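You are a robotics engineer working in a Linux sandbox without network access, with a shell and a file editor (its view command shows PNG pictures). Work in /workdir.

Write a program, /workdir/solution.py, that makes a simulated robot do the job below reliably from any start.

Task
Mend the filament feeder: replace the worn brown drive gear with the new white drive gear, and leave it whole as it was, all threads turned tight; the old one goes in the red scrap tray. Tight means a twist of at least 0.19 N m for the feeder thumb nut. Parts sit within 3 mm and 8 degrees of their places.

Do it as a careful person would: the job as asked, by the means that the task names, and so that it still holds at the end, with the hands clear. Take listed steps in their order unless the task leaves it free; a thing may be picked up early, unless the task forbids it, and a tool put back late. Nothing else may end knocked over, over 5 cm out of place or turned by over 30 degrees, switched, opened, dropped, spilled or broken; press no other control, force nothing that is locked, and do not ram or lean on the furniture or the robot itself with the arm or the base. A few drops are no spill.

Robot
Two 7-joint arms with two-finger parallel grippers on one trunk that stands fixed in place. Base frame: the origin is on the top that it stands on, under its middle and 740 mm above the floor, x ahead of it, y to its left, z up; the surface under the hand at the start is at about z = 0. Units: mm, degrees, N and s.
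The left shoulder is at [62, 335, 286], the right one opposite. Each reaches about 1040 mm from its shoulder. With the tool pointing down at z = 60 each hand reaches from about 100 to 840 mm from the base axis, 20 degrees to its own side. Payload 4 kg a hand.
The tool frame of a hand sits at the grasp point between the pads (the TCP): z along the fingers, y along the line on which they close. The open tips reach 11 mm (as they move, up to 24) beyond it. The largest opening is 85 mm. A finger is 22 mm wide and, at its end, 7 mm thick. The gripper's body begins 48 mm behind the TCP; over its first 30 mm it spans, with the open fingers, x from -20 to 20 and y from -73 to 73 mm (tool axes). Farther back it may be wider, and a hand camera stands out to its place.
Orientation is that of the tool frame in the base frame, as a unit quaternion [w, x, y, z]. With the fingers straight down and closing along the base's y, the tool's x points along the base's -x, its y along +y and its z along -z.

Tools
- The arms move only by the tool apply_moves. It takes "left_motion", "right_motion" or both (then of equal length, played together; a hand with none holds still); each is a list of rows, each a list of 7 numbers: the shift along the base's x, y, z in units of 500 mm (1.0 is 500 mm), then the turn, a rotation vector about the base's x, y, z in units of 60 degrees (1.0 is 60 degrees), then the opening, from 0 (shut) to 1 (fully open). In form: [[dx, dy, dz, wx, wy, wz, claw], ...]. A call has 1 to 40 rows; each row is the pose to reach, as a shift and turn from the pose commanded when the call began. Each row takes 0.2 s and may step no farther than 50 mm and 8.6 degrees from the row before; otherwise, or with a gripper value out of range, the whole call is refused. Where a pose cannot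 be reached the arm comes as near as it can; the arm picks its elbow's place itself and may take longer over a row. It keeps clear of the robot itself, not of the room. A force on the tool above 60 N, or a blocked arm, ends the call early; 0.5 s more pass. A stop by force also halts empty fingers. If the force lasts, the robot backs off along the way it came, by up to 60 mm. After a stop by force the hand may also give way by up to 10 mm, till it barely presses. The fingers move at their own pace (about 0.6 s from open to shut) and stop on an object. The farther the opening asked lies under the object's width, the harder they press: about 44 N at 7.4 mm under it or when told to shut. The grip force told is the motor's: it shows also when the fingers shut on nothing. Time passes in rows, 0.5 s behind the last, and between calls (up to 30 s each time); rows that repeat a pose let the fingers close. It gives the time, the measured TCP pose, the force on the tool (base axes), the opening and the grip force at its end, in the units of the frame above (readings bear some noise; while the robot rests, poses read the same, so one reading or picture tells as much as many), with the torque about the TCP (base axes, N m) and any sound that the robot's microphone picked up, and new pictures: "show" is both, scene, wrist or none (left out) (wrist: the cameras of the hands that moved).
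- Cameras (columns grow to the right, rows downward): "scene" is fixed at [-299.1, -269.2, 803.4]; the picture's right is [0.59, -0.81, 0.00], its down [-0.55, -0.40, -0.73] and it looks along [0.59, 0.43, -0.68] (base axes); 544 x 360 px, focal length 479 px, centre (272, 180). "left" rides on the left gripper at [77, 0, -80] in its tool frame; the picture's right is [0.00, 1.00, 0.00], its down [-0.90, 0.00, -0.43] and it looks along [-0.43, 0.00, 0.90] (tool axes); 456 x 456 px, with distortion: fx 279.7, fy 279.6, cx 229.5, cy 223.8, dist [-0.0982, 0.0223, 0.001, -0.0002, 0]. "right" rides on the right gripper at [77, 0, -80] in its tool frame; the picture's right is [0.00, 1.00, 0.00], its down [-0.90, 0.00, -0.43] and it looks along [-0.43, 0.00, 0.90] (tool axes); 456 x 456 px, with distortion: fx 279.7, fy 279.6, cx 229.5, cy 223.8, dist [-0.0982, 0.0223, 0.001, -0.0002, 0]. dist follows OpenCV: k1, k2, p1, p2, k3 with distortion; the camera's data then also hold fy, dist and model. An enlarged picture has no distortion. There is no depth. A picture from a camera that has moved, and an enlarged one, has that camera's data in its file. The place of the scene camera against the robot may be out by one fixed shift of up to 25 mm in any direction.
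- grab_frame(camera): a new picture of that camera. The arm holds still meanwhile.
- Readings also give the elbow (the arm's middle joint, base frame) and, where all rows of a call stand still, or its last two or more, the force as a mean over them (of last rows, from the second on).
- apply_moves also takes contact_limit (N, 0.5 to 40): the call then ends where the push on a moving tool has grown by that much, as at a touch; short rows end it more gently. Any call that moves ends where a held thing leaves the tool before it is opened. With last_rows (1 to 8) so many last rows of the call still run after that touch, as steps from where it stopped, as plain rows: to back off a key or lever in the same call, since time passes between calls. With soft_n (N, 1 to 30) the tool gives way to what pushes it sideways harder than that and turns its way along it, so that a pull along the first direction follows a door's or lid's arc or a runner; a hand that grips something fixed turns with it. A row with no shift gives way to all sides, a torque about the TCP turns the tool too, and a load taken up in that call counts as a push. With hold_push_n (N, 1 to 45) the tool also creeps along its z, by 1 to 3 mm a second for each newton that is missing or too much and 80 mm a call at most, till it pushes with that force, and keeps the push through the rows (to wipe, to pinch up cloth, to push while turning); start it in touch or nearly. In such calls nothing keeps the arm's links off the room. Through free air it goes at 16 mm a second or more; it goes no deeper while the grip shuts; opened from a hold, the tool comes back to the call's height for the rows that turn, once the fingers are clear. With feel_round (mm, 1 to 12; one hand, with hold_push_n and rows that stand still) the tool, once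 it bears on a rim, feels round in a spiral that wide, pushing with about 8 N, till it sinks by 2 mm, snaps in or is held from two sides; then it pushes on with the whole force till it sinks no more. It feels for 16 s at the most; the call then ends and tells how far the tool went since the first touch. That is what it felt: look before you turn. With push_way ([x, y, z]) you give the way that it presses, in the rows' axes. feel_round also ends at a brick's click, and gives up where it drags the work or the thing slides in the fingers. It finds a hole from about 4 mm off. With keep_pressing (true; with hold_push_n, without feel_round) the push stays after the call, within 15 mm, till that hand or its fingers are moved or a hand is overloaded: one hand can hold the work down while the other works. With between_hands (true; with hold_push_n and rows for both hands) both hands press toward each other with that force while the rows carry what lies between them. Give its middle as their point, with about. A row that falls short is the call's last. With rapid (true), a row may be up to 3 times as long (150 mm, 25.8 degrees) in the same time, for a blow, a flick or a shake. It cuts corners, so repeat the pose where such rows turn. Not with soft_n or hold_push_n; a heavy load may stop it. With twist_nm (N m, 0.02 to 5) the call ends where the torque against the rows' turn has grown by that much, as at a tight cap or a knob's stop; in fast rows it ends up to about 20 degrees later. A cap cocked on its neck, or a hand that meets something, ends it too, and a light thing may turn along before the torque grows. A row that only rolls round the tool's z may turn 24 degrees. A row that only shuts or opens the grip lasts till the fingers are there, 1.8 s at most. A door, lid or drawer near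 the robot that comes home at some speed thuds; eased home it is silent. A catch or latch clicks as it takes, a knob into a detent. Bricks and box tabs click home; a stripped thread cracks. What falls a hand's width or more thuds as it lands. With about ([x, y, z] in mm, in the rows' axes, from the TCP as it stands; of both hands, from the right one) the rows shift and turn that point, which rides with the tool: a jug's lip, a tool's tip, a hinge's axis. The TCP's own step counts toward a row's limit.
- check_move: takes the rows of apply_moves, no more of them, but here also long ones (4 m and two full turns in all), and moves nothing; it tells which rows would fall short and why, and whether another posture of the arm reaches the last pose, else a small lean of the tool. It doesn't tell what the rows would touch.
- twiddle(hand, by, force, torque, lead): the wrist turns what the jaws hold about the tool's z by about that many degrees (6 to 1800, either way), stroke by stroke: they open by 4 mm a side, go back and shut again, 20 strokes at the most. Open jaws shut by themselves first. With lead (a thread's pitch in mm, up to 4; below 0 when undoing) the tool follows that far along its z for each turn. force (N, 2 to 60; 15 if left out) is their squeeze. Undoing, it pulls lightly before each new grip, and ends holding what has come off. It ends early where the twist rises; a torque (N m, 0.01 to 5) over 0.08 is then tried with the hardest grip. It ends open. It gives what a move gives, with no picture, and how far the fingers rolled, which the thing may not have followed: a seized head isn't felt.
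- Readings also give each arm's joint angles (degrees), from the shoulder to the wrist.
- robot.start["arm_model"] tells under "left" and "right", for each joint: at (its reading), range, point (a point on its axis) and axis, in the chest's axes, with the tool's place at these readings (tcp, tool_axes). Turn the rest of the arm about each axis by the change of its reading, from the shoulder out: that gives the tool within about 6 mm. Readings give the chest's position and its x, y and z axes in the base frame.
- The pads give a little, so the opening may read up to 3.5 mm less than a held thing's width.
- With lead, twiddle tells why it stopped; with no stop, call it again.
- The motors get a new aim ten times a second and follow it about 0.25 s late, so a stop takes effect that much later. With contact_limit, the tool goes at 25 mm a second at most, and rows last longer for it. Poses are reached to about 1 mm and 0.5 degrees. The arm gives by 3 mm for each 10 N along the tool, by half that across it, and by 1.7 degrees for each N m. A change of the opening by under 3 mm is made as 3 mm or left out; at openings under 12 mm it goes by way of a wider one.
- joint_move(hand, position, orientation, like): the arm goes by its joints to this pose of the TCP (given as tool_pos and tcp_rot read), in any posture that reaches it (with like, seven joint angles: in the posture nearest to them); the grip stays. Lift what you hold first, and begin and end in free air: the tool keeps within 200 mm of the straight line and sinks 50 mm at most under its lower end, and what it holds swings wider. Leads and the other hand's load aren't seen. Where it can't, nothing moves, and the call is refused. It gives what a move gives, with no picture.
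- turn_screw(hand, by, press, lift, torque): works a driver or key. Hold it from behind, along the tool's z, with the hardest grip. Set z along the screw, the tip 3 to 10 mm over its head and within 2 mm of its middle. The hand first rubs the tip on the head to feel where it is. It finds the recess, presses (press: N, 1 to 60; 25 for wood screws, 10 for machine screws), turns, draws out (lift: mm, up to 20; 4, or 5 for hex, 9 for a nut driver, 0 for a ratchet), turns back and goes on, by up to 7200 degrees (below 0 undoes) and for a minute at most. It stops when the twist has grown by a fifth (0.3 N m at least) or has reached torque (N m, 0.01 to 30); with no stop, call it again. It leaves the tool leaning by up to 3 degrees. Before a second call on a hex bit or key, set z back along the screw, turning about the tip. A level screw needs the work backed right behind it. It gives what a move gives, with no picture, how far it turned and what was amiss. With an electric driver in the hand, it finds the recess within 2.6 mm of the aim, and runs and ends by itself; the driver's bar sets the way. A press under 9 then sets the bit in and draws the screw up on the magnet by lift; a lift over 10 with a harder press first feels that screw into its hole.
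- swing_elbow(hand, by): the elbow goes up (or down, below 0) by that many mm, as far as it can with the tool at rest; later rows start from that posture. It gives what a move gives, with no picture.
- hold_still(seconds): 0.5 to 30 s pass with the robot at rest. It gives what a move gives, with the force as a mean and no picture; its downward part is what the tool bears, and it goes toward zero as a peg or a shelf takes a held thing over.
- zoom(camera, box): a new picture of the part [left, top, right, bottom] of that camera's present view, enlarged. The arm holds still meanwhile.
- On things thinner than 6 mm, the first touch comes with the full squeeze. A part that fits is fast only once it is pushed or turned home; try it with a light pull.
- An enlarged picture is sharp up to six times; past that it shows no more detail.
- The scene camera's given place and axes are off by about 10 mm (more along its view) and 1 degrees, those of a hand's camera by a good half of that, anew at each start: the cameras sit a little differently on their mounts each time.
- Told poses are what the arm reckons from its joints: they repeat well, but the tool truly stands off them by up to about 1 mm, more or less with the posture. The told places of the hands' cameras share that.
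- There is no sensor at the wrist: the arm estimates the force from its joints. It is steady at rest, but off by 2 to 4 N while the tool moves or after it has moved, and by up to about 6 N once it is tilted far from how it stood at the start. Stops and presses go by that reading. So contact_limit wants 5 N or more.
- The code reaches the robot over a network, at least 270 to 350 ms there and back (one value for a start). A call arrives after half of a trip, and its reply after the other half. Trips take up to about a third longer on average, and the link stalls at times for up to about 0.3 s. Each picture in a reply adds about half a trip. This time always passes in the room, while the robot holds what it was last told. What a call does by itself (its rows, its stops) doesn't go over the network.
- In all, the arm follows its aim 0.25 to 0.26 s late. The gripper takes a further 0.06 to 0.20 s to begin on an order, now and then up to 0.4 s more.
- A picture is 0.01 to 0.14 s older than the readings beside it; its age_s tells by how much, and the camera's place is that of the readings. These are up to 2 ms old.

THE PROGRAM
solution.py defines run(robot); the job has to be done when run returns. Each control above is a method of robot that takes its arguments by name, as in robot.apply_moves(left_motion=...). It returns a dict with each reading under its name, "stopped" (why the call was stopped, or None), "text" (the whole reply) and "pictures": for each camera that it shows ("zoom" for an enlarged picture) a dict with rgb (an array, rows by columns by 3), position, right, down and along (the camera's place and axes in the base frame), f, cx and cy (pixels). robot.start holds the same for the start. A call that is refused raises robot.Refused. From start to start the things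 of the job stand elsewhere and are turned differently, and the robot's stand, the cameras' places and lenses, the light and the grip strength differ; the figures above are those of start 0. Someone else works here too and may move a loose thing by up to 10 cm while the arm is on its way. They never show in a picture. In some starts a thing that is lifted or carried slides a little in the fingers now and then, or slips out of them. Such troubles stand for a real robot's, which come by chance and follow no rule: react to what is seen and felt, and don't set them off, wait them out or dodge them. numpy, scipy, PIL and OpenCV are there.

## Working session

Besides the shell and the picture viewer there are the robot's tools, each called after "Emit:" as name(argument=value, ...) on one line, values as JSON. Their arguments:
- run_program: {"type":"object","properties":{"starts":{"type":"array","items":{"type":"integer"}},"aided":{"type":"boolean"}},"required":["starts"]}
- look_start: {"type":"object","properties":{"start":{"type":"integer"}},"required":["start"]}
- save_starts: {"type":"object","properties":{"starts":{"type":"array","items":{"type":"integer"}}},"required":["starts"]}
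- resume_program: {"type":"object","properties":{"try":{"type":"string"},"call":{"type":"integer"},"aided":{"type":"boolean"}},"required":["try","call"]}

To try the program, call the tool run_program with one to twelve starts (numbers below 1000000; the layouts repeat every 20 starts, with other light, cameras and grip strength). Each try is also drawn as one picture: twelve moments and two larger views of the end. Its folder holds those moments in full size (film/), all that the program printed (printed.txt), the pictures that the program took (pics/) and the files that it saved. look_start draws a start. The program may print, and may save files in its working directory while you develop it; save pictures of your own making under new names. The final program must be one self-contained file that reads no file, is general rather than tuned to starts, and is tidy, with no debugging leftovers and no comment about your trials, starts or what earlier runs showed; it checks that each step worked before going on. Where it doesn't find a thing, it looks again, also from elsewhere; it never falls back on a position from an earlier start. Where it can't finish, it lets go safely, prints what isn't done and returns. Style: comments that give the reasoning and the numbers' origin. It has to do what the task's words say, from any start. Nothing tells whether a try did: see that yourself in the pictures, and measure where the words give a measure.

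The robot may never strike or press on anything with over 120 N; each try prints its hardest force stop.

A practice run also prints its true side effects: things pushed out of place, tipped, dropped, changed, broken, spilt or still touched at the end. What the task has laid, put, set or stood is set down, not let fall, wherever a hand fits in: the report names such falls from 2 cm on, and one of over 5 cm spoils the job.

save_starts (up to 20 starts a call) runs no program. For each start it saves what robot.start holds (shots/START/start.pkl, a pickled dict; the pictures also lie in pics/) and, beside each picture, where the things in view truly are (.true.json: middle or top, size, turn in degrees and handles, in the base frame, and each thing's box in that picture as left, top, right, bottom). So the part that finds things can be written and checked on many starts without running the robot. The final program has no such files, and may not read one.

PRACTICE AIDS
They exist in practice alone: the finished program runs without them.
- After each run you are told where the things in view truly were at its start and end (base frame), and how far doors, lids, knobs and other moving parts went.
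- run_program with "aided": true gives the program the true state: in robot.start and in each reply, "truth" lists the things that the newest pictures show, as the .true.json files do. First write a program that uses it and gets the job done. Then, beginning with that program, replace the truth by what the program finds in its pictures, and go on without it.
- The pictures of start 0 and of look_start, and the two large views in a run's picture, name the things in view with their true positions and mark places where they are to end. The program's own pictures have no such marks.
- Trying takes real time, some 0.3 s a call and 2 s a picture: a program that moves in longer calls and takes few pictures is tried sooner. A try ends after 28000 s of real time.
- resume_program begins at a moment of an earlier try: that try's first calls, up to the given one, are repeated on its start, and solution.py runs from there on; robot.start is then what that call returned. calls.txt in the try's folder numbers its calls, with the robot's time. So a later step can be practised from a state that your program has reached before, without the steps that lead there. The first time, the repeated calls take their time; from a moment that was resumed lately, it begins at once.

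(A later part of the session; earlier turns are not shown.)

```bash
cd /workdir; cat dev/wrap.py dev/build.sh dev/resume.py; ls runs/022_start2
```

```text
# ---- development logging only (never part of the final file) ----
import pickle as _pk, traceback as _tb, functools as _ft
_log = open('log.txt', 'w'); _S = {'depth': 0, 'truth': {}, 'robot': None, 'clock': 0, 'n': 0, 'pics': []}
def L(*a):
    _log.write('%7.1f c%03d ' % (_S['clock'], _S['n']) + '  ' * _S['depth'] + ' '.join(str(x) for x in a) + '\n'); _log.flush()
def _f(x):
    if isinstance(x, Thing): return x.name
    if isinstance(x, np.ndarray): return str(np.round(x, 2).tolist()) if x.size <= 6 else 'R(h%.1f t%.1f)' % (heading(x[:, 0]), tilt(x)) if x.shape == (3, 3) else '..'
    if isinstance(x, (float, np.floating)): return '%.2f' % x
    if isinstance(x, tuple): return '(' + ' '.join(_f(y) for y in x) + ')'
    if isinstance(x, (int, str, bool, np.bool_, type(None))): return str(x)
    return '.'
class _Spy:
    def __init__(s, r): s._r = r; s.start = r.start; s.Refused = r.Refused
    def __getattr__(s, name):
        def call(**kw):
            r = getattr(s._r, name)(**kw); _S['n'] += 1
            _S['clock'] = r.get('clock', _S['clock'])
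            if 'truth' in r and r.get('pictures'): _S['truth'] = r['truth']
            if r.get('pictures'): _S['pics'].append((_S['n'], {k: {a: b for a, b in p.items()} for k, p in r['pictures'].items()}, r.get('truth')))
            extra = [l for l in r['text'].split('\n') if l.startswith(('heard', 'stopped', 'fingers rolled'))]
            if name == 'check_move' and 'every row' not in r['text']: L('check:', r['text'][:160].replace('\n', ' '))
            if name in ('swing_elbow',): L(name, r.get('right_tool_pos'), r.get('right_joint angles'))
            if name == 'twiddle' or extra or 'hold_push_n' in kw:
                L(name, {k: v for k, v in kw.items() if 'motion' not in k}, r.get('right_tool_pos'), 'w', r.get('right_gripper_width'), 'F', r.get('right_ft_force'), 'T', r.get('right_wrist_torque'), [e[:110] for e in extra if 'as much as was asked' not in e] or 'touch')
            return r
        return call
_KEY = {'feed wheel': 'wheel', 'gear cover': 'cover', 'thrust bearing': 'bearing', 'brown drive gear': 'brown', 'white drive gear': 'white', 'scrap tray': 'scrap'}
def _true(thing):
    k = _KEY.get(thing.name, 'nut')
    return ' TRUE ' + str([(t['centre'], t['yaw'], t.get('tilt')) for t in _S['truth'] if k in t['name'] and 'centre' in t]) if _S['truth'] else ''
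def _trace(cls, name, after=None, quiet=False):
    f = getattr(cls, name)
    @_ft.wraps(f)
    def g(self, *a, **k):
        if not quiet: L(name, *[_f(x) for x in a]); _S['depth'] += 1
        try: r = f(self, *a, **k)
        except Trouble as t:
            if not getattr(t, 'said', 0): L('TROUBLE', t); t.said = 1
            raise
        finally:
            if not quiet: _S['depth'] -= 1
        if after: L('=', name, after(self, r, *a))
        return r
    setattr(cls, name, g)
_fit = fit_pose
def fit_pose(shape, views, *a, **k):
    r = _fit(shape, views, *a, **k); _S['match'] = r[0]; _S.setdefault('matches', []).append(round(r[0], 2)); return r
def _ms():
    m = _S.get('matches'); _S['matches'] = []; return str(m)
for _n in ('take_off', 'put_on', 'scrap', 'get_ready', 'free_hand', 'locate', 'search', 'lift', 'press', 'survey', 'set_down', 'ease_bearing'): _trace(Job, _n)
_trace(Job, 'calibrate', lambda s, r: '%s mount %s feeder %s %.2f' % (r, _f(s.camera.mount), _f(s.feeder_place), s.feeder_heading), True)
_trace(Job, 'accept', lambda s, r, t, v, m, p, R: '%s %s m%.2f mid %s %s' % (r, t.name, m, _f(p + R @ t.shape.middle), _f(R)) + _true(t) + _ms()[:0], True)
def _inhand(s):
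    k = _KEY.get(s.held.name, 'nut'); mid = s.held_pose()[0] + s.held_pose()[1] @ s.held.shape.middle
    c = [t for t in _S['truth'] if k in t['name'] and 'centre' in t]
    if not c: return ''
    t = min(c, key=lambda t: np.linalg.norm(np.array(t['centre']) - mid))
    return ' TRUEHOLD %s tilt %s' % (np.round((np.array(t['centre']) - s.arm.position) @ s.arm.rotation, 1).tolist(), t.get('tilt'))
_trace(Job, 'measure_hold', lambda s, r: '%s %s %s mid %s lean %.1f w %.1f F %.0f m0 %.2f' % (r, s.held.name, _ms(), _f(s.hold_position + s.hold_rotation @ s.held.shape.middle), s.hold_lean, s.arm.width, s.arm.read('grasp_force'), s.camera.mount[0]) + _inhand(s), True)
_trace(Job, 'grip', lambda s, r, p: 'post %s' % _f(p.post.place), True)
_trace(Job, 'slide_on', lambda s, r, p: 'foot %s' % _f(s.held_pose()[0]))
_trace(Job, 'travel', lambda s, r, *a: _f(r) + ' J ' + str(s.arm.read('joint angles').round().tolist()), True)
_acc = Job.accept
def _accept(self, *a):
    r = _acc(self, *a); _S['matches'] = []; return r
Job.accept = _accept
_trace(Camera, 'whole', lambda s, r: '%s %s' % (_f(s.arm.position), s.arm.read('joint angles').round().tolist()), True)
_STATES = {}
_co = Job.carry_out
def _carry(self, step, arguments):
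    k = _S['k'] = _S.get('k', -1) + 1
    if _RESUME:
        st = _pk.loads(__import__('zlib').decompress(__import__('base64').b64decode(_RESUME)))
        if k < st['k']: return
        if k == st['k']:
            _S['n'] = st['n']; self.fixed, self.feeder_place, self.feeder_heading, self.camera.mount, self.arm.opening = st['job']
            for t, (d, p) in zip(self.things, st['things']):
                t.__dict__.update(d)
                if p: t.post.__dict__.update(p)
    L('STEP', k)
    _STATES[k] = _pk.dumps({'k': k, 'n': _S['n'], 'cam': ({a: b for a, b in self.camera.data.items()}, self.camera.offset, self.camera.axes),
        'job': (self.fixed, self.feeder_place, self.feeder_heading, self.camera.mount, self.arm.opening),
        'things': [({a: b for a, b in t.__dict__.items() if a in ('position', 'rotation', 'mounted', 'dropped')}, t.post.__dict__ if hasattr(t, 'post') else None) for t in self.things]})
    return _co(self, step, arguments)
Job.carry_out = _carry
_RESUME = globals().get('_RESUME')
if _RESUME:
    def _cam(self, arm):
        self.arm = arm; self.mount = np.zeros(6)
        self.data, self.offset, self.axes = _pk.loads(__import__('zlib').decompress(__import__('base64').b64decode(_RESUME)))['cam']
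    Camera.__init__ = _cam
    def _arm(self, robot, side):
        self.robot, self.side, self.reading, self.opening, self.heard = robot, side, robot.start, WIDEST, ''
        self.foot = np.add(robot.start['chest position'], _FOOT[side])
    Arm.__init__ = _arm
_run = run
def run(robot):
    try:
        _run(_Spy(robot))
    except Exception:
        L(_tb.format_exc()); print(_tb.format_exc()[-100:])
    L('end')
    _pk.dump(_STATES, open('states.pkl', 'wb'))
    _pk.dump(_S['pics'], open('pics.pkl', 'wb'))
#!/bin/bash
# build.sh            -> final file;  build.sh dbg [extra.py] -> with logging
cd /workdir
cat src/*.py > solution.py
if [ "$1" = dbg ]; then cat $2 dev/wrap.py >> solution.py; fi
python3 -m py_compile solution.py && wc -l solution.py
import sys, pickle, zlib, base64, subprocess
run, k = sys.argv[1], int(sys.argv[2])
b = pickle.load(open(f'/workdir/runs/{run}/states.pkl', 'rb'))[k]
st = pickle.loads(b); st['cam'][0]['rgb'] = st['cam'][0]['rgb'] * 0
m = pickle.load(open('/workdir/shots/0/start.pkl', 'rb'))['arm_model']
open('/tmp/extra.py', 'w').write('_RESUME = %r\n_FOOT = %r\n' % (base64.b64encode(zlib.compress(pickle.dumps(st))), {s: list(m[s]['point'][0]) for s in m if s in ('left', 'right')}) + (open(sys.argv[3]).read() if len(sys.argv) > 3 else ''))
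subprocess.run(['/workdir/dev/build.sh', 'dbg', '/tmp/extra.py']); print('resume at call', st['n'])
calls.txt
film
film.png
log.txt
pics
pics.pkl
printed.txt
solution.py
states.pkl
```

```bash
cd /workdir; for s in 2 3 5 15; do echo == $s; grep -E "check:|calibrate|TROUBLE|swing|measure_hold" runs/022_start$s/log.txt | cut -c1-210; done; dev/build.sh dbg
```

```text
== 2
   12.8 c013     check: right hand would fall short: row 2 (row 2: the arm would meet the other arm; short by 58.0 mm and 0.0 degrees; no clear posture reaches the last pose from here;
   42.5 c032   swing_elbow [244.5, 248.1, 175.5] [47.4, 71.5, -90.2, 58.3, 74.1, 99.8, -32.6]
   49.1 c037   swing_elbow [244.1, 248.2, 174.7] [47.7, 75.8, -99.5, 59.0, 82.5, 105.1, -104.2]
   58.1 c042   swing_elbow [238.2, 198.4, 174.7] [67.0, 40.2, -7.7, 73.3, 5.2, 66.9, -140.5]
   71.4 c054   = calibrate True mount [-1.97, -3.63, -1.46, -0.08, 0.31, -0.71] feeder [235.17, 199.29, 0.0] 89.93
   85.4 c064     swing_elbow [369.4, -214.4, 177.9] [-11.3, 17.1, -38.6, 117.5, 13.4, 49.7, 55.3]
   97.6 c074   = measure_hold True feed wheel [0.52] mid [0.36, 0.01, 20.7] lean -0.5 w 32.0 F 39 m0 -1.23 TRUEHOLD [0.6, -1.0, 20.2] tilt 0
  101.2 c077     = measure_hold True feed wheel [0.46, 0.46] mid [0.36, 0.01, 20.51] lean 0.6 w 32.0 F 40 m0 -1.00 TRUEHOLD [0.6, -0.3, 21.1] tilt 0
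  108.3 c083     = measure_hold True feed wheel [0.56] mid [0.36, 0.01, 20.62] lean 0.9 w 32.0 F 40 m0 -1.38 TRUEHOLD [1.0, -1.0, 21.3] tilt 0
== 3
   69.9 c053   = calibrate True mount [4.95, -1.24, -14.22, -0.21, 0.12, -0.16] feeder [235.43, 149.91, 0.0] 90.00
   95.6 c071   = measure_hold True feed wheel [0.5, 0.5] mid [-0.36, -0.0, 20.8] lean -0.7 w 32.0 F 44 m0 4.42 TRUEHOLD [-0.0, 0.0, 20.3] tilt 0
  100.1 c074     = measure_hold True feed wheel [0.45, 0.45] mid [-0.36, -0.0, 20.68] lean -0.5 w 32.0 F 44 m0 4.46 TRUEHOLD [0.4, -0.4, 20.8] tilt 1
  108.0 c080     = measure_hold True feed wheel [0.55] mid [-0.36, 0.0, 20.51] lean 0.1 w 32.0 F 44 m0 4.49 TRUEHOLD [-0.1, -0.1, 20.8] tilt 1
== 5
   62.7 c053   = calibrate True mount [-1.06, -0.07, 15.84, -0.25, -0.1, 0.52] feeder [134.6, 49.87, 0.0] 89.89
   86.6 c071   = measure_hold True feed wheel [0.47, 0.47] mid [-0.55, 0.01, 20.9] lean -0.7 w 32.0 F 41 m0 -0.60 TRUEHOLD [-0.5, -0.1, 20.4] tilt 0
   90.8 c074     = measure_hold True feed wheel [0.43, 0.43] mid [-0.55, 0.01, 20.48] lean -0.0 w 32.0 F 40 m0 -0.43 TRUEHOLD [-0.2, -0.1, 20.4] tilt 0
   98.0 c080     = measure_hold True feed wheel [0.56] mid [-0.55, 0.01, 20.04] lean 0.3 w 32.0 F 41 m0 -0.41 TRUEHOLD [0.2, -0.8, 20.2] tilt 0
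== 15
   66.8 c054   = calibrate True mount [3.74, -3.23, 9.8, 0.02, 0.69, 0.03] feeder [185.71, 199.54, 0.0] 89.99
   92.0 c072   = measure_hold True feed wheel [0.5] mid [0.28, -0.03, 19.99] lean -0.5 w 31.9 F 50 m0 2.82 TRUEHOLD [0.6, 0.3, 19.5] tilt 0
   97.5 c076     = measure_hold True feed wheel [0.38, 0.38] mid [0.28, -0.03, 20.83] lean 0.3 w 31.9 F 50 m0 2.63 TRUEHOLD [0.8, 0.6, 20.3] tilt 1
  105.0 c082     = measure_hold True feed wheel [0.52] mid [0.29, -0.03, 20.35] lean 0.7 w 31.9 F 50 m0 2.90 TRUEHOLD [1.5, 0.1, 20.5] tilt 1
1563 solution.py
```

Emit:
run_program(starts=[102,104,108,110,111,112,113,115,116,118,105,119], aided=true)

```text
start 102: the program ran to its end; ended at 2032 s after 1174 calls; force stops 0; side effects: none; picture: runs/023_start102/film.png
truly, at the start (base frame, mm): new white drive gear middle [378.0, 126.0, 16.0], turned -60.0 degrees; orange gear cover middle [235.0, 200.0, 80.0], turned -90.0 degrees; feeder thumb nut middle [235.0, 272.0, 86.0], turned -90.0 degrees; feeder thumb nut middle [235.0, 128.0, 86.0], turned -90.0 degrees; yellow feed wheel middle [235.0, 220.0, 94.0], turned -90.0 degrees; worn brown drive gear middle [235.0, 180.0, 50.0], turned -90.0 degrees; red scrap tray inside top [350.0, -200.0, 4.0], turned -90.0 degrees; leaflet middle [599.0, 253.0, 133.0], turned -97.0 degrees; gear peg middle [344.0, 88.0, 9.0], turned -94.0 degrees; red scrap tray middle [350.0, -200.0, 14.0], turned -90.0 degrees
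truly, at the end (base frame, mm): new white drive gear middle [235.0, 179.0, 50.0], turned -56.0 degrees; orange gear cover middle [235.0, 200.0, 80.0], turned -90.0 degrees; feeder thumb nut middle [235.0, 272.0, 86.0], turned 134.0 degrees; feeder thumb nut middle [235.0, 128.0, 86.0], turned -101.0 degrees; yellow feed wheel middle [350.0, 221.0, 10.0], turned -90.0 degrees; worn brown drive gear middle [349.0, -201.0, 20.0], turned -95.0 degrees; red scrap tray inside top [350.0, -200.0, 4.0], turned -90.0 degrees; gear peg middle [344.0, 88.0, 9.0], turned -94.0 degrees; leaflet middle [599.0, 253.0, 133.0], turned -97.0 degrees; red scrap tray middle [350.0, -200.0, 14.0], turned -90.0 degrees
Stopped: the thumb nut by the wheel was not found. Not done: fit the thumb nut by the wheel; fit the feed wheel.

start 104: the program ran to its end; ended at 1501 s after 548 calls; force stops 0; side effects: none; picture: runs/023_start104/film.png
truly, at the start (base frame, mm): new white drive gear middle [100.0, -126.0, 16.0], turned -144.0 degrees; orange gear cover middle [235.0, 50.0, 80.0], turned -90.0 degrees; feeder thumb nut middle [235.0, 122.0, 86.0], turned -90.0 degrees; feeder thumb nut middle [235.0, -22.0, 86.0], turned -90.0 degrees; yellow feed wheel middle [235.0, 70.0, 94.0], turned -90.0 degrees; worn brown drive gear middle [235.0, 30.0, 50.0], turned -90.0 degrees; red scrap tray inside top [350.0, -350.0, 4.0], turned -90.0 degrees; leaflet middle [630.0, -62.0, 133.0], turned -93.0 degrees; red scrap tray middle [350.0, -350.0, 14.0], turned -90.0 degrees; gear peg middle [230.0, -150.0, 9.0], turned -90.0 degrees
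truly, at the end (base frame, mm): new white drive gear middle [235.0, 30.0, 50.0], turned -140.0 degrees; thrust bearing middle [235.0, 30.0, 70.0], turned -104.0 degrees; orange gear cover middle [236.0, 50.0, 80.0], turned -90.0 degrees; feeder thumb nut middle [235.0, 122.0, 86.0], turned -123.0 degrees; feeder thumb nut middle [235.0, -22.0, 86.0], turned 81.0 degrees; yellow feed wheel middle [235.0, 70.0, 94.0], turned -81.0 degrees; worn brown drive gear middle [350.0, -350.0, 20.0], turned -90.0 degrees; red scrap tray inside top [350.0, -350.0, 4.0], turned -90.0 degrees; gear peg middle [230.0, -150.0, 9.0], turned -90.0 degrees
The feeder is mended and the old gear is in the scrap tray.

start 108: the program ran to its end; ended at 1223 s after 601 calls; force stops 1, the hardest at 60 N; side effects: none; picture: runs/023_start108/film.png
truly, at the start (base frame, mm): new white drive gear middle [135.0, -169.0, 16.0], turned -161.0 degrees; orange gear cover middle [235.0, 100.0, 80.0], turned -90.0 degrees; feeder thumb nut middle [235.0, 172.0, 86.0], turned -90.0 degrees; feeder thumb nut middle [235.0, 28.0, 86.0], turned -90.0 degrees; yellow feed wheel middle [235.0, 120.0, 94.0], turned -90.0 degrees; worn brown drive gear middle [235.0, 80.0, 50.0], turned -90.0 degrees; red scrap tray inside top [350.0, -300.0, 4.0], turned -90.0 degrees; leaflet middle [528.0, 18.0, 133.0], turned -104.0 degrees; gear peg middle [230.0, -100.0, 9.0], turned -90.0 degrees; red scrap tray middle [350.0, -300.0, 14.0], turned -90.0 degrees
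truly, at the end (base frame, mm): steel pinion middle [235.0, 120.0, 46.0], turned -73.0 degrees; new white drive gear middle [235.0, 79.0, 50.0], turned -126.0 degrees; thrust bearing middle [235.0, 80.0, 69.0], turned -89.0 degrees; orange gear cover middle [340.0, 112.0, 6.0], turned -90.0 degrees; feeder thumb nut middle [240.0, 259.0, 7.0], turned -93.0 degrees; feeder thumb nut middle [130.0, 40.0, 7.0], turned 91.0 degrees; yellow feed wheel middle [120.0, 121.0, 10.0], turned -90.0 degrees; worn brown drive gear middle [350.0, -300.0, 20.0], turned -88.0 degrees; red scrap tray inside top [350.0, -300.0, 4.0], turned -90.0 degrees; gear peg middle [230.0, -100.0, 9.0], turned -90.0 degrees; leaflet middle [528.0, 18.0, 133.0], turned -104.0 degrees
Stopped: stopped in row 2 (right hand): the held thing left the tool; the commanded pose is now the measured one. Not done: fit the thrust bearing; fit the gear cover; fit the thumb nut by the gear; fit the thumb nut by the wheel; fit the feed wheel.

start 110: the program ran to its end; ended at 1505 s after 520 calls; force stops 0; side effects: none; picture: runs/023_start110/film.png
truly, at the start (base frame, mm): new white drive gear middle [105.0, 29.0, 16.0], turned 107.0 degrees; orange gear cover middle [235.0, 150.0, 80.0], turned -90.0 degrees; feeder thumb nut middle [235.0, 222.0, 86.0], turned -90.0 degrees; feeder thumb nut middle [235.0, 78.0, 86.0], turned -90.0 degrees; yellow feed wheel middle [235.0, 170.0, 94.0], turned -90.0 degrees; worn brown drive gear middle [235.0, 130.0, 50.0], turned -90.0 degrees; red scrap tray inside top [350.0, -250.0, 4.0], turned -90.0 degrees; leaflet middle [602.0, 94.0, 133.0], turned -95.0 degrees; gear peg middle [230.0, -50.0, 9.0], turned -90.0 degrees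; red scrap tray middle [350.0, -250.0, 14.0], turned -90.0 degrees
truly, at the end (base frame, mm): new white drive gear middle [235.0, 130.0, 50.0], turned -128.0 degrees; orange gear cover middle [235.0, 150.0, 80.0], turned -90.0 degrees; feeder thumb nut middle [235.0, 222.0, 86.0], turned -118.0 degrees; feeder thumb nut middle [235.0, 78.0, 86.0], turned 78.0 degrees; yellow feed wheel middle [235.0, 170.0, 94.0], turned -90.0 degrees; worn brown drive gear middle [350.0, -250.0, 20.0], turned -91.0 degrees; red scrap tray inside top [350.0, -250.0, 4.0], turned -90.0 degrees; gear peg middle [230.0, -50.0, 9.0], turned -90.0 degrees; leaflet middle [602.0, 94.0, 133.0], turned -95.0 degrees
The feeder is mended and the old gear is in the scrap tray.

start 111: the program ran to its end; ended at 1553 s after 552 calls; force stops 0; side effects: none; picture: runs/023_start111/film.png
truly, at the start (base frame, mm): new white drive gear middle [223.0, 36.0, 16.0], turned 82.0 degrees; orange gear cover middle [235.0, 150.0, 80.0], turned -90.0 degrees; feeder thumb nut middle [235.0, 222.0, 86.0], turned -90.0 degrees; feeder thumb nut middle [235.0, 78.0, 86.0], turned -90.0 degrees; yellow feed wheel middle [235.0, 170.0, 94.0], turned -90.0 degrees; worn brown drive gear middle [235.0, 130.0, 50.0], turned -90.0 degrees; red scrap tray inside top [350.0, -250.0, 4.0], turned -90.0 degrees; leaflet middle [593.0, 65.0, 133.0], turned -77.0 degrees; gear peg middle [230.0, -50.0, 9.0], turned -90.0 degrees; red scrap tray middle [350.0, -250.0, 14.0], turned -90.0 degrees
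truly, at the end (base frame, mm): new white drive gear middle [235.0, 129.0, 50.0], turned 84.0 degrees; orange gear cover middle [235.0, 150.0, 80.0], turned -90.0 degrees; feeder thumb nut middle [235.0, 222.0, 86.0], turned -113.0 degrees; feeder thumb nut middle [235.0, 78.0, 86.0], turned 78.0 degrees; yellow feed wheel middle [235.0, 170.0, 94.0], turned -90.0 degrees; worn brown drive gear middle [351.0, -250.0, 20.0], turned -90.0 degrees; red scrap tray inside top [350.0, -250.0, 4.0], turned -90.0 degrees; gear peg middle [230.0, -50.0, 9.0], turned -90.0 degrees; leaflet middle [593.0, 65.0, 133.0], turned -77.0 degrees
The feeder is mended and the old gear is in the scrap tray.

start 112: the program ran to its end; ended at 1490 s after 524 calls; force stops 0; side effects: none; picture: runs/023_start112/film.png
truly, at the start (base frame, mm): new white drive gear middle [75.0, 191.0, 16.0], turned 67.0 degrees; orange gear cover middle [185.0, 150.0, 80.0], turned -90.0 degrees; feeder thumb nut middle [185.0, 222.0, 86.0], turned -90.0 degrees; feeder thumb nut middle [185.0, 78.0, 86.0], turned -90.0 degrees; yellow feed wheel middle [185.0, 170.0, 94.0], turned -90.0 degrees; worn brown drive gear middle [185.0, 130.0, 50.0], turned -90.0 degrees; red scrap tray inside top [300.0, -250.0, 4.0], turned -90.0 degrees; leaflet middle [489.0, 179.0, 133.0], turned -98.0 degrees; gear peg middle [180.0, -50.0, 9.0], turned -90.0 degrees
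truly, at the end (base frame, mm): new white drive gear middle [185.0, 129.0, 50.0], turned 127.0 degrees; orange gear cover middle [185.0, 150.0, 80.0], turned -90.0 degrees; feeder thumb nut middle [185.0, 222.0, 86.0], turned -112.0 degrees; feeder thumb nut middle [185.0, 78.0, 86.0], turned 76.0 degrees; yellow feed wheel middle [185.0, 170.0, 94.0], turned -91.0 degrees; worn brown drive gear middle [300.0, -251.0, 20.0], turned -90.0 degrees; red scrap tray inside top [300.0, -250.0, 4.0], turned -90.0 degrees; leaflet middle [489.0, 179.0, 133.0], turned -98.0 degrees; gear peg middle [180.0, -50.0, 9.0], turned -90.0 degrees
The feeder is mended and the old gear is in the scrap tray.

start 113: the program ran to its end; ended at 1465 s after 506 calls; force stops 0; side effects: none; picture: runs/023_start113/film.png
truly, at the start (base frame, mm): orange gear cover middle [235.0, 150.0, 80.0], turned -90.0 degrees; feeder thumb nut middle [235.0, 222.0, 86.0], turned -90.0 degrees; feeder thumb nut middle [235.0, 78.0, 86.0], turned -90.0 degrees; yellow feed wheel middle [235.0, 170.0, 94.0], turned -90.0 degrees; worn brown drive gear middle [235.0, 130.0, 50.0], turned -90.0 degrees; red scrap tray inside top [350.0, -250.0, 4.0], turned -90.0 degrees; gear peg middle [230.0, -50.0, 9.0], turned -90.0 degrees; leaflet middle [576.0, 273.0, 133.0], turned -83.0 degrees; red scrap tray middle [350.0, -250.0, 14.0], turned -90.0 degrees
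truly, at the end (base frame, mm): new white drive gear middle [235.0, 130.0, 50.0], turned -82.0 degrees; orange gear cover middle [235.0, 150.0, 80.0], turned -90.0 degrees; feeder thumb nut middle [235.0, 222.0, 86.0], turned -113.0 degrees; feeder thumb nut middle [235.0, 78.0, 86.0], turned -60.0 degrees; yellow feed wheel middle [235.0, 170.0, 94.0], turned -90.0 degrees; worn brown drive gear middle [350.0, -251.0, 20.0], turned -90.0 degrees; red scrap tray inside top [350.0, -250.0, 4.0], turned -90.0 degrees; gear peg middle [230.0, -50.0, 9.0], turned -90.0 degrees; leaflet middle [576.0, 273.0, 133.0], turned -83.0 degrees
The feeder is mended and the old gear is in the scrap tray.

start 115: the program ran to its end; ended at 1484 s after 532 calls; force stops 0; side effects: none; picture: runs/023_start115/film.png
truly, at the start (base frame, mm): new white drive gear middle [85.0, 112.0, 16.0], turned 77.0 degrees; orange gear cover middle [185.0, 200.0, 80.0], turned -90.0 degrees; feeder thumb nut middle [185.0, 272.0, 86.0], turned -90.0 degrees; feeder thumb nut middle [185.0, 128.0, 86.0], turned -90.0 degrees; yellow feed wheel middle [185.0, 220.0, 94.0], turned -90.0 degrees; worn brown drive gear middle [185.0, 180.0, 50.0], turned -90.0 degrees; red scrap tray inside top [300.0, -200.0, 4.0], turned -90.0 degrees; leaflet middle [486.0, 123.0, 133.0], turned -81.0 degrees; gear peg middle [180.0, 0.0, 9.0], turned -90.0 degrees; red scrap tray middle [300.0, -200.0, 14.0], turned -90.0 degrees
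truly, at the end (base frame, mm): new white drive gear middle [185.0, 180.0, 50.0], turned 77.0 degrees; orange gear cover middle [185.0, 200.0, 80.0], turned -90.0 degrees; feeder thumb nut middle [185.0, 272.0, 86.0], turned 63.0 degrees; feeder thumb nut middle [185.0, 128.0, 86.0], turned 76.0 degrees; yellow feed wheel middle [185.0, 220.0, 94.0], turned -91.0 degrees; worn brown drive gear middle [301.0, -201.0, 20.0], turned -89.0 degrees; red scrap tray inside top [300.0, -200.0, 4.0], turned -90.0 degrees; gear peg middle [180.0, 0.0, 9.0], turned -90.0 degrees; leaflet middle [486.0, 123.0, 133.0], turned -81.0 degrees
The feeder is mended and the old gear is in the scrap tray.

start 116: the program ran to its end; ended at 1461 s after 556 calls; force stops 0; side effects: none; picture: runs/023_start116/film.png
truly, at the start (base frame, mm): new white drive gear middle [92.0, -124.0, 16.0], turned -34.0 degrees; orange gear cover middle [235.0, 50.0, 80.0], turned -90.0 degrees; feeder thumb nut middle [235.0, 122.0, 86.0], turned -90.0 degrees; feeder thumb nut middle [235.0, -22.0, 86.0], turned -90.0 degrees; yellow feed wheel middle [235.0, 70.0, 94.0], turned -90.0 degrees; worn brown drive gear middle [235.0, 30.0, 50.0], turned -90.0 degrees; red scrap tray inside top [350.0, -350.0, 4.0], turned -90.0 degrees; leaflet middle [578.0, 128.0, 133.0], turned -92.0 degrees; gear peg middle [230.0, -150.0, 9.0], turned -90.0 degrees; red scrap tray middle [350.0, -350.0, 14.0], turned -90.0 degrees
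truly, at the end (base frame, mm): new white drive gear middle [235.0, 30.0, 50.0], turned -32.0 degrees; orange gear cover middle [235.0, 50.0, 80.0], turned -90.0 degrees; feeder thumb nut middle [235.0, 122.0, 86.0], turned 52.0 degrees; feeder thumb nut middle [235.0, -22.0, 86.0], turned 80.0 degrees; yellow feed wheel middle [235.0, 70.0, 94.0], turned -91.0 degrees; worn brown drive gear middle [350.0, -349.0, 20.0], turned -79.0 degrees; red scrap tray inside top [350.0, -350.0, 4.0], turned -90.0 degrees; gear peg middle [230.0, -150.0, 9.0], turned -90.0 degrees; leaflet middle [578.0, 128.0, 133.0], turned -92.0 degrees
The feeder is mended and the old gear is in the scrap tray.

start 118: the program ran to its end; ended at 1447 s after 508 calls; force stops 0; side effects: none; picture: runs/023_start118/film.png
truly, at the start (base frame, mm): steel pinion middle [185.0, 70.0, 46.0], turned -72.0 degrees; new white drive gear middle [257.0, -182.0, 16.0], turned 87.0 degrees; orange gear cover middle [185.0, 50.0, 80.0], turned -90.0 degrees; feeder thumb nut middle [185.0, 122.0, 86.0], turned -90.0 degrees; feeder thumb nut middle [185.0, -22.0, 86.0], turned -90.0 degrees; yellow feed wheel middle [185.0, 70.0, 94.0], turned -90.0 degrees; worn brown drive gear middle [185.0, 30.0, 50.0], turned -90.0 degrees; red scrap tray inside top [300.0, -350.0, 4.0], turned -90.0 degrees; leaflet middle [524.0, -56.0, 133.0], turned -78.0 degrees; red scrap tray middle [300.0, -350.0, 14.0], turned -90.0 degrees; gear peg middle [180.0, -150.0, 9.0], turned -90.0 degrees
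truly, at the end (base frame, mm): steel pinion middle [185.0, 70.0, 46.0], turned -71.0 degrees; new white drive gear middle [185.0, 30.0, 50.0], turned 87.0 degrees; orange gear cover middle [185.0, 50.0, 80.0], turned -90.0 degrees; feeder thumb nut middle [185.0, 122.0, 86.0], turned 68.0 degrees; feeder thumb nut middle [185.0, -22.0, 86.0], turned 83.0 degrees; yellow feed wheel middle [185.0, 70.0, 94.0], turned -90.0 degrees; worn brown drive gear middle [299.0, -350.0, 20.0], turned -91.0 degrees; red scrap tray inside top [300.0, -350.0, 4.0], turned -90.0 degrees; gear peg middle [180.0, -150.0, 9.0], turned -90.0 degrees; leaflet middle [524.0, -56.0, 133.0], turned -78.0 degrees
The feeder is mended and the old gear is in the scrap tray.

start 105: the program ran to its end; ended at 1012 s after 555 calls; force stops 0; side effects: none; picture: runs/023_start105/film.png
truly, at the start (base frame, mm): steel pinion middle [135.0, 70.0, 46.0], turned -72.0 degrees; new white drive gear middle [213.0, -134.0, 16.0], turned -152.0 degrees; orange gear cover middle [135.0, 50.0, 80.0], turned -90.0 degrees; feeder thumb nut middle [135.0, 122.0, 86.0], turned -90.0 degrees; feeder thumb nut middle [135.0, -22.0, 86.0], turned -90.0 degrees; yellow feed wheel middle [135.0, 70.0, 94.0], turned -90.0 degrees; worn brown drive gear middle [135.0, 30.0, 50.0], turned -90.0 degrees; leaflet middle [492.0, -65.0, 133.0], turned -80.0 degrees; red scrap tray middle [250.0, -350.0, 14.0], turned -90.0 degrees
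truly, at the end (base frame, mm): steel pinion middle [135.0, 70.0, 46.0], turned -71.0 degrees; new white drive gear middle [213.0, -134.0, 16.0], turned -152.0 degrees; thrust bearing middle [290.0, 20.0, 4.0], turned -90.0 degrees; orange gear cover middle [240.0, 190.0, 6.0], turned -90.0 degrees; feeder thumb nut middle [169.0, 201.0, 7.0], turned 91.0 degrees; feeder thumb nut middle [240.0, -21.0, 7.0], turned 91.0 degrees; yellow feed wheel middle [250.0, 71.0, 10.0], turned -90.0 degrees; worn brown drive gear middle [330.0, -470.0, 16.0], turned -93.0 degrees; red scrap tray inside top [250.0, -350.0, 4.0], turned -90.0 degrees; red scrap tray middle [250.0, -350.0, 14.0], turned -90.0 degrees
Stopped: the hand has no room there or does not reach. Not done: put the old gear in the tray; fit the white drive gear; fit the thrust bearing; fit the gear cover; fit the thumb nut by the gear; fit the thumb nut by the wheel; fit the feed wheel.

start 119: the program ran to its end; ended at 1492 s after 528 calls; force stops 0; side effects: none; picture: runs/023_start119/film.png
truly, at the start (base frame, mm): new white drive gear middle [314.0, 74.0, 16.0], turned -106.0 degrees; orange gear cover middle [185.0, 150.0, 80.0], turned -90.0 degrees; feeder thumb nut middle [185.0, 222.0, 86.0], turned -90.0 degrees; feeder thumb nut middle [185.0, 78.0, 86.0], turned -90.0 degrees; yellow feed wheel middle [185.0, 170.0, 94.0], turned -90.0 degrees; worn brown drive gear middle [185.0, 130.0, 50.0], turned -90.0 degrees; red scrap tray inside top [300.0, -250.0, 4.0], turned -90.0 degrees; leaflet middle [583.0, 186.0, 133.0], turned -97.0 degrees; gear peg middle [180.0, -50.0, 9.0], turned -90.0 degrees
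truly, at the end (base frame, mm): new white drive gear middle [185.0, 129.0, 50.0], turned -106.0 degrees; thrust bearing middle [185.0, 130.0, 70.0], turned -91.0 degrees; orange gear cover middle [185.0, 150.0, 80.0], turned -90.0 degrees; feeder thumb nut middle [185.0, 222.0, 86.0], turned -111.0 degrees; feeder thumb nut middle [185.0, 78.0, 86.0], turned 81.0 degrees; yellow feed wheel middle [185.0, 170.0, 94.0], turned -90.0 degrees; worn brown drive gear middle [300.0, -250.0, 20.0], turned -92.0 degrees; red scrap tray inside top [300.0, -250.0, 4.0], turned -90.0 degrees; gear peg middle [180.0, -50.0, 9.0], turned -90.0 degrees; leaflet middle [583.0, 186.0, 133.0], turned -97.0 degrees
The feeder is mended and the old gear is in the scrap tray.
```

```bash
cd /workdir; for s in 102 104 108 110 111 112 113 115 116 118 105 119; do echo == $s; grep -E "TROUBLE|Traceback" runs/023_start$s/log.txt | cut -c1-170 | head -12; done
```

```text
== 102
  374.2 c119     TROUBLE stopped in row 20 (right hand): the held thing left the tool; the commanded pose is now the measured one
  988.1 c430   TROUBLE the fingers did not get the thumb nut by the gear
 1260.3 c500     TROUBLE the thumb nut by the wheel does not sit in the fingers as it should
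 1336.5 c538   TROUBLE the thumb nut by the wheel is not on its stud
 1410.5 c607       TROUBLE the hand has no room there or does not reach
 1464.5 c657       TROUBLE the hand has no room there or does not reach
 1477.2 c665     TROUBLE the thumb nut by the wheel was not found
 1520.7 c709       TROUBLE the hand has no room there or does not reach
 1572.8 c758       TROUBLE the hand has no room there or does not reach
 1586.1 c766     TROUBLE the thumb nut by the wheel was not found
 1626.2 c808       TROUBLE the hand has no room there or does not reach
 1684.1 c859       TROUBLE the hand has no room there or does not reach
== 104
== 108
  796.7 c308   TROUBLE the white drive gear is not down on its seat
  807.9 c318   TROUBLE the white drive gear is not down on its seat
  906.8 c391   TROUBLE the thrust bearing does not go home
  946.6 c418     TROUBLE stopped in row 2 (right hand): the held thing left the tool; the commanded pose is now the measured one
  969.8 c434     TROUBLE stopped in row 2 (right hand): the held thing left the tool; the commanded pose is now the measured one
 1010.9 c462     TROUBLE stopped in row 2 (right hand): the held thing left the tool; the commanded pose is now the measured one
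 1051.9 c489     TROUBLE stopped in row 2 (right hand): the held thing left the tool; the commanded pose is now the measured one
 1111.3 c528     TROUBLE stopped in row 12 (right hand): the force on the tool passed its limit at 60 N (the readings are from after the stop); the commanded pose is now 
 1176.5 c571     TROUBLE stopped in row 2 (right hand): the held thing left the tool; the commanded pose is now the measured one
 1218.7 c599     TROUBLE stopped in row 2 (right hand): the held thing left the tool; the commanded pose is now the measured one
== 110
== 111
  865.3 c320   TROUBLE the white drive gear is not down on its seat
== 112
== 113
== 115
== 116
  892.1 c401   TROUBLE the fingers did not get the thumb nut by the gear
== 118
  883.3 c360   TROUBLE the gear cover is not down on its seat
== 105
  725.6 c262     TROUBLE the hand has no room there or does not reach
  763.1 c302     TROUBLE the hand has no room there or does not reach
  800.9 c342     TROUBLE the hand has no room there or does not reach
  838.8 c382     TROUBLE the hand has no room there or does not reach
  876.6 c422     TROUBLE the hand has no room there or does not reach
  914.6 c462     TROUBLE the hand has no room there or does not reach
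  952.1 c502     TROUBLE the hand has no room there or does not reach
  991.8 c543     TROUBLE the hand has no room there or does not reach
== 119
 1152.3 c424   TROUBLE the fingers did not get the thumb nut by the wheel
```

```bash
cd /workdir; awk '$1>740 && $1<1120' runs/023_start108/log.txt | grep -v "= travel" | cut -c1-230
```

```text
  743.1 c261     = accept True brown drive gear m0.57 mid [350.0, -300.67, 20.0] R(h91.5 t0.0) TRUE [([350.0, -300.0, 20.0], -88.0, 0)]
  743.1 c261 STEP 7
  743.1 c261 put_on white drive gear
  743.1 c261   locate white drive gear
  743.1 c262     check: right hand would fall short: row 3, 4, 5 (row 3: joint 4 at its end (1 is at the shoulder); short by 48.0 mm and 6.0 degrees; no clear posture reaches the last 
  748.8 c266     = accept True white drive gear m0.57 mid [135.2, -168.44, 16.0] R(h7.3 t0.0) TRUE [([135.0, -169.0, 16.0], -161.0, 0)]
  748.8 c267   check: right hand would fall short: row 2, 3, 4, 5 (row 2: joint 4 at its end (1 is at the shoulder); short by 33.0 mm and 18.0 degrees; no clear posture reaches the l
  748.8 c268   check: right hand would fall short: row 2, 3, 4, 5, 6 (row 2: joint 4 at its end (1 is at the shoulder); short by 12.0 mm and 10.0 degrees; no clear posture reaches th
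  748.8 c269   check: right hand would fall short: row 2, 3, 4 (row 2: joint 4 at its end (1 is at the shoulder); short by 90.0 mm and 25.0 degrees; no clear posture reaches the last
  748.8 c270   check: right hand would fall short: row 2, 3, 4, 5, 6 (row 2: joint 4 at its end (1 is at the shoulder); short by 8.0 mm and 8.0 degrees; no clear posture reaches the 
  748.8 c271   check: right hand would fall short: row 2, 3, 4 (row 2: joint 4 at its end (1 is at the shoulder); short by 92.0 mm and 0.0 degrees; no clear posture reaches the last 
  748.8 c272   check: right hand would fall short: row 3, 4, 5, 6, 7 (row 3: joint 4 at its end (1 is at the shoulder); short by 26.0 mm and 34.0 degrees; no clear posture reaches th
  748.8 c273   check: right hand would fall short: row 2, 3, 4 (row 2: joint 4 at its end (1 is at the shoulder); short by 90.0 mm and 24.0 degrees; no clear posture reaches the last
  748.8 c274   check: right hand would fall short: row 3, 4, 5, 6, 7, 8 (row 3: joint 4 at its end (1 is at the shoulder); short by 15.0 mm and 21.0 degrees; no clear posture reaches
  748.8 c275   check: right hand would fall short: row 2, 3, 4, 5 (row 2: joint 4 at its end (1 is at the shoulder); short by 33.0 mm and 18.0 degrees; no clear posture reaches the l
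  748.8 c276   check: right hand would fall short: row 3, 4, 5, 6, 7, 8 (row 3: joint 4 at its end (1 is at the shoulder); short by 13.0 mm and 23.0 degrees; no clear posture reaches
  748.8 c277   check: right hand would fall short: row 3, 4, 5, 6, 7, 8, 9 (row 3: joint 4 at its end (1 is at the shoulder); short by 7.0 mm and 12.0 degrees; no clear posture reach
  748.8 c278   check: right hand would fall short: row 2, 3 (row 2: joint 4 at its end (1 is at the shoulder); short by 26.0 mm and 15.0 degrees; no clear posture reaches the last po
  763.3 c284   = measure_hold True white drive gear [0.37] mid [1.05, 0.05, 33.9] lean 7.8 w 18.8 F 40 m0 -7.62 TRUEHOLD [1.0, -0.5, 33.9] tilt 0
  763.3 c284   = grip post [235.11, 79.71, 0.0]
  763.3 c284   lift
  766.6 c287     = measure_hold True white drive gear [0.38] mid [1.11, 0.05, 34.32] lean 8.2 w 18.8 F 41 m0 -7.43 TRUEHOLD [1.3, -0.1, 33.5] tilt 0
  766.6 c287   slide_on white drive gear
  769.6 c288     swing_elbow [136.6, -166.0, 59.6] [35.4, 28.2, -37.4, 144.8, 38.0, 25.5, -46.9]
  776.9 c294     = measure_hold True white drive gear [0.38] mid [1.15, 0.05, 34.56] lean 8.0 w 18.8 F 41 m0 -7.62 TRUEHOLD [1.6, 0.0, 34.0] tilt 0
  784.8 c298     apply_moves {'contact_limit': 6.5} [234.9, 82.3, 92.2] w 18.8 F [0.5, -0.3, -1.1] T [-0.13, -0.41, 0.04] touch
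  786.7 c299     apply_moves {'contact_limit': 14} [235.0, 82.3, 92.0] w 18.8 F [0.0, 0.0, -0.3] T [-0.16, -0.43, 0.03] touch
  791.9 c303     apply_moves {'contact_limit': 6.5} [234.9, 83.2, 83.7] w 18.8 F [-1.4, 1.3, -0.2] T [-0.19, -0.39, 0.08] touch
  791.9 c303   = slide_on foot [235.35, 79.33, 33.33]
  796.7 c308   = accept True white drive gear m0.47 mid [235.11, 79.71, 51.63] R(h41.7 t0.0) TRUE [([235.0, 80.0, 50.0], -127.0, 0)]
  796.7 c308   TROUBLE the white drive gear is not down on its seat
  796.7 c308 free_hand
  799.1 c309 put_on white drive gear
  799.1 c309   locate white drive gear
  801.5 c310     swing_elbow [235.0, 79.8, 194.9] [51.2, 26.7, -22.4, 96.0, 11.4, 59.3, 12.8]
  804.1 c314     = accept True white drive gear m0.49 mid [235.11, 79.71, 52.16] R(h41.7 t0.0) TRUE [([235.0, 80.0, 50.0], -127.0, 0)]
  807.9 c318   = accept True white drive gear m0.49 mid [235.11, 79.71, 52.09] R(h41.7 t0.0) TRUE [([235.0, 80.0, 50.0], -127.0, 0)]
  807.9 c318   TROUBLE the white drive gear is not down on its seat
  807.9 c318 free_hand
  810.4 c319 put_on white drive gear
  810.4 c319   locate white drive gear
  813.1 c323     = accept True white drive gear m0.49 mid [235.11, 79.71, 51.73] R(h41.6 t0.0) TRUE [([235.0, 80.0, 50.0], -127.0, 0)]
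  816.9 c327   = accept True white drive gear m0.49 mid [235.11, 79.71, 51.4] R(h41.7 t0.0) TRUE [([235.0, 80.0, 50.0], -127.0, 0)]
  816.9 c327 STEP 8
  816.9 c327 put_on thrust bearing
  816.9 c327   locate thrust bearing
  821.6 c331     = accept True thrust bearing m0.83 mid [139.59, -19.57, 3.5] R(h92.2 t0.0) TRUE [([140.0, -19.0, 4.0], -90.0, 0)]
  829.3 c337   = measure_hold True thrust bearing [0.7] mid [-0.65, 0.01, 22.7] lean -2.1 w 22.1 F 41 m0 -7.24 TRUEHOLD [0.3, -0.6, 22.2] tilt 0
  829.3 c337   = grip post [235.11, 79.71, 0.0]
  829.3 c337   lift
  832.5 c340     = measure_hold True thrust bearing [0.66] mid [-0.65, 0.01, 23.22] lean -0.5 w 22.1 F 41 m0 -7.50 TRUEHOLD [0.4, -0.5, 22.9] tilt 1
  832.5 c340   slide_on thrust bearing
  839.5 c345     = measure_hold True thrust bearing [0.72] mid [-0.65, 0.01, 22.85] lean -0.4 w 22.1 F 40 m0 -7.54 TRUEHOLD [0.4, 0.5, 22.7] tilt 0
  845.1 c349     apply_moves {'contact_limit': 6.5} [235.4, 79.9, 103.3] w 22.1 F [0.8, -1.1, 0.4] T [-0.16, -0.31, 0.1] touch
  847.1 c350     apply_moves {'contact_limit': 14} [235.1, 80.0, 103.1] w 22.1 F [0.1, 0.6, -0.8] T [-0.12, -0.28, 0.06] touch
  847.1 c350   = slide_on foot [235.24, 79.06, 76.76]
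  851.9 c355   = accept True thrust bearing m0.74 mid [235.11, 79.71, 82.14] R(h95.4 t0.0) TRUE [([235.0, 80.0, 81.0], -90.0, 2)]
  851.9 c355   press thrust bearing 25
  859.4 c359     apply_moves {'hold_push_n': 25} [235.7, 79.3, 97.2] w 11.2 F [-2.7, -5.0, 25.8] T [-0.34, -0.07, 0.15] touch
  865.2 c365   = accept True thrust bearing m0.63 mid [235.11, 79.71, 71.24] R(h95.5 t0.0) TRUE [([235.0, 80.0, 69.0], -90.0, 0)]
  865.2 c365   press thrust bearing 45
  876.5 c370     apply_moves {'hold_push_n': 45} [235.4, 80.5, 97.1] w 11.5 F [-5.8, -9.5, 43.8] T [-0.51, 0.04, 0.11] touch
  885.9 c378   = accept True thrust bearing m0.65 mid [235.11, 79.71, 71.15] R(h95.6 t0.0) TRUE [([235.0, 80.0, 69.0], -90.0, 0)]
  885.9 c378   press thrust bearing 45
  896.8 c383     apply_moves {'hold_push_n': 45} [235.5, 79.2, 97.0] w 7.9 F [-6.4, -12.3, 45.0] T [-0.46, -0.17, -0.09] touch
  906.8 c391   = accept True thrust bearing m0.65 mid [235.11, 79.71, 71.71] R(h95.6 t0.0) TRUE [([235.0, 79.0, 69.0], -90.0, 0)]
  906.8 c391   TROUBLE the thrust bearing does not go home
  906.8 c391 free_hand
  908.8 c392 put_on thrust bearing
  908.8 c392   locate thrust bearing
  911.8 c396     = accept True thrust bearing m0.66 mid [235.11, 79.71, 71.81] R(h95.6 t0.0) TRUE [([235.0, 79.0, 69.0], -90.0, 0)]
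  915.2 c400   = accept True thrust bearing m0.65 mid [235.11, 79.71, 71.39] R(h95.6 t0.0) TRUE [([235.0, 79.0, 69.0], -90.0, 0)]
  915.2 c400   press thrust bearing 25
  925.3 c405     apply_moves {'hold_push_n': 25} [235.1, 80.1, 97.1] w 11.2 F [-4.3, -4.0, 26.2] T [-0.68, -0.06, -0.11] touch
  934.0 c412   = accept True thrust bearing m0.66 mid [235.11, 79.71, 71.49] R(h95.6 t0.0) TRUE [([235.0, 79.0, 69.0], -90.0, 0)]
  934.0 c412   press thrust bearing 45
  944.9 c417     apply_moves {'hold_push_n': 45} [235.8, 81.8, 97.0] w 12.8 F [-5.4, -10.5, 46.8] T [-0.49, 0.04, -0.19] touch
  946.6 c418     apply_moves {} [235.5, 81.3, 97.4] w 15.6 F [-0.4, 0.5, -0.5] T [-0.09, -0.21, -0.08] ['stopped in row 2 (right hand): the held thing left the tool; the commanded pose is now the measured one']
  946.6 c418     TROUBLE stopped in row 2 (right hand): the held thing left the tool; the commanded pose is now the measured one
  946.6 c418 free_hand
  949.9 c420 put_on thrust bearing
  949.9 c420   locate thrust bearing
  955.0 c424     = accept True thrust bearing m0.67 mid [235.11, 79.71, 72.14] R(h95.7 t0.0) TRUE [([235.0, 79.0, 70.0], -90.0, 0)]
  958.2 c428   = accept True thrust bearing m0.68 mid [235.11, 79.71, 72.28] R(h95.8 t0.0) TRUE [([235.0, 79.0, 70.0], -90.0, 0)]
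  958.2 c428   press thrust bearing 25
  968.5 c433     apply_moves {'hold_push_n': 25} [235.3, 79.6, 97.2] w 9.2 F [-3.5, -6.6, 24.9] T [-0.31, -0.23, 0.01] touch
  969.8 c434     apply_moves {} [234.7, 80.3, 100.3] w 10.8 F [-1.0, 1.1, -1.0] T [-0.02, -0.34, -0.1] ['stopped in row 2 (right hand): the held thing left the tool; the commanded pose is now the measured one']
  969.8 c434     TROUBLE stopped in row 2 (right hand): the held thing left the tool; the commanded pose is now the measured one
  969.8 c434 free_hand
  971.4 c435 put_on thrust bearing
  971.4 c435   locate thrust bearing
  976.5 c439     = accept True thrust bearing m0.63 mid [235.11, 79.71, 71.23] R(h95.7 t0.0) TRUE [([235.0, 79.0, 69.0], -90.0, 0)]
  979.8 c443   = accept True thrust bearing m0.63 mid [235.11, 79.71, 71.34] R(h95.7 t0.0) TRUE [([235.0, 79.0, 69.0], -90.0, 0)]
  979.8 c443   press thrust bearing 25
  989.9 c448     apply_moves {'hold_push_n': 25} [234.7, 80.4, 97.1] w 11.5 F [-3.3, -4.2, 24.4] T [-0.47, -0.14, 0.03] touch
  998.4 c455   = accept True thrust bearing m0.65 mid [235.11, 79.71, 71.99] R(h95.7 t0.0) TRUE [([235.0, 79.0, 69.0], -90.0, 0)]
  998.4 c455   press thrust bearing 45
 1008.5 c460     apply_moves {'hold_push_n': 45} [235.3, 80.2, 97.1] w 10.0 F [-6.2, -11.0, 45.2] T [-0.66, -0.24, 0.03] touch
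 1010.9 c462     apply_moves {} [234.9, 80.2, 103.8] w 11.2 F [-1.0, 1.2, -0.1] T [-0.14, -0.41, -0.12] ['stopped in row 2 (right hand): the held thing left the tool; the commanded pose is now the measured one']
 1010.9 c462     TROUBLE stopped in row 2 (right hand): the held thing left the tool; the commanded pose is now the measured one
 1010.9 c462 free_hand
 1012.5 c463 put_on thrust bearing
 1012.5 c463   locate thrust bearing
 1017.5 c467     = accept True thrust bearing m0.64 mid [235.11, 79.71, 71.54] R(h95.7 t0.0) TRUE [([235.0, 80.0, 69.0], -90.0, 0)]
 1020.7 c471   = accept True thrust bearing m0.67 mid [235.11, 79.71, 71.54] R(h95.7 t0.0) TRUE [([235.0, 80.0, 69.0], -90.0, 0)]
 1020.7 c471   press thrust bearing 25
 1030.8 c476     apply_moves {'hold_push_n': 25} [235.6, 80.2, 97.0] w 11.2 F [-3.5, -6.5, 24.9] T [-0.29, -0.32, 0.05] touch
 1039.4 c483   = accept True thrust bearing m0.64 mid [235.11, 79.71, 71.7] R(h95.7 t0.0) TRUE [([235.0, 80.0, 69.0], -90.0, 0)]
 1039.4 c483   press thrust bearing 45
 1050.4 c488     apply_moves {'hold_push_n': 45} [234.6, 81.4, 97.3] w 12.0 F [-4.5, -8.9, 44.4] T [-0.59, -0.21, 0.0] touch
 1051.9 c489     apply_moves {} [234.5, 80.4, 97.3] w 10.8 F [-0.2, -0.4, 1.2] T [0.02, -0.24, -0.12] ['stopped in row 2 (right hand): the held thing left the tool; the commanded pose is now the measured one']
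 1051.9 c489     TROUBLE stopped in row 2 (right hand): the held thing left the tool; the commanded pose is now the measured one
 1051.9 c489 free_hand
 1053.3 c490 put_on thrust bearing
 1053.3 c490   locate thrust bearing
 1058.2 c494     = accept True thrust bearing m0.66 mid [235.11, 79.71, 72.13] R(h95.8 t0.0) TRUE [([235.0, 79.0, 70.0], -90.0, 0)]
 1061.4 c498   = accept True thrust bearing m0.68 mid [235.11, 79.71, 72.26] R(h95.8 t0.0) TRUE [([235.0, 79.0, 70.0], -90.0, 0)]
 1061.4 c498   press thrust bearing 25
 1071.6 c503     apply_moves {'hold_push_n': 25} [235.5, 80.4, 97.0] w 11.2 F [-4.3, -4.5, 23.6] T [-0.39, -0.19, 0.17] touch
 1080.1 c510   = accept True thrust bearing m0.65 mid [235.11, 79.71, 71.48] R(h95.8 t0.0) TRUE [([235.0, 79.0, 69.0], -90.0, 0)]
 1080.1 c510   press thrust bearing 45
 1090.5 c515     apply_moves {'hold_push_n': 45} [235.4, 81.0, 97.1] w 12.0 F [-5.9, -8.7, 45.7] T [-0.72, -0.19, -0.1] touch
 1099.9 c523   = accept True thrust bearing m0.68 mid [235.11, 79.71, 71.6] R(h95.9 t0.0) TRUE [([235.0, 80.0, 69.0], -90.0, 0)]
 1099.9 c523   press thrust bearing 45
 1111.3 c528     apply_moves {'hold_push_n': 45} [236.1, 80.4, 97.3] w 11.2 F [-0.6, 0.2, 3.5] T [-0.07, -0.17, -0.04] ['stopped in row 12 (right hand): the force on the tool passed its limit at 60 N (the readings are from after t
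 1111.3 c528     TROUBLE stopped in row 12 (right hand): the force on the tool passed its limit at 60 N (the readings are from after the stop); the commanded pose is now the measured one
 1111.3 c528 free_hand
 1113.9 c530 put_on thrust bearing
 1113.9 c530   locate thrust bearing
 1118.8 c534     = accept True thrust bearing m0.65 mid [235.11, 79.71, 71.07] R(h95.9 t0.0) TRUE [([235.0, 79.0, 70.0], -90.0, 0)]
```

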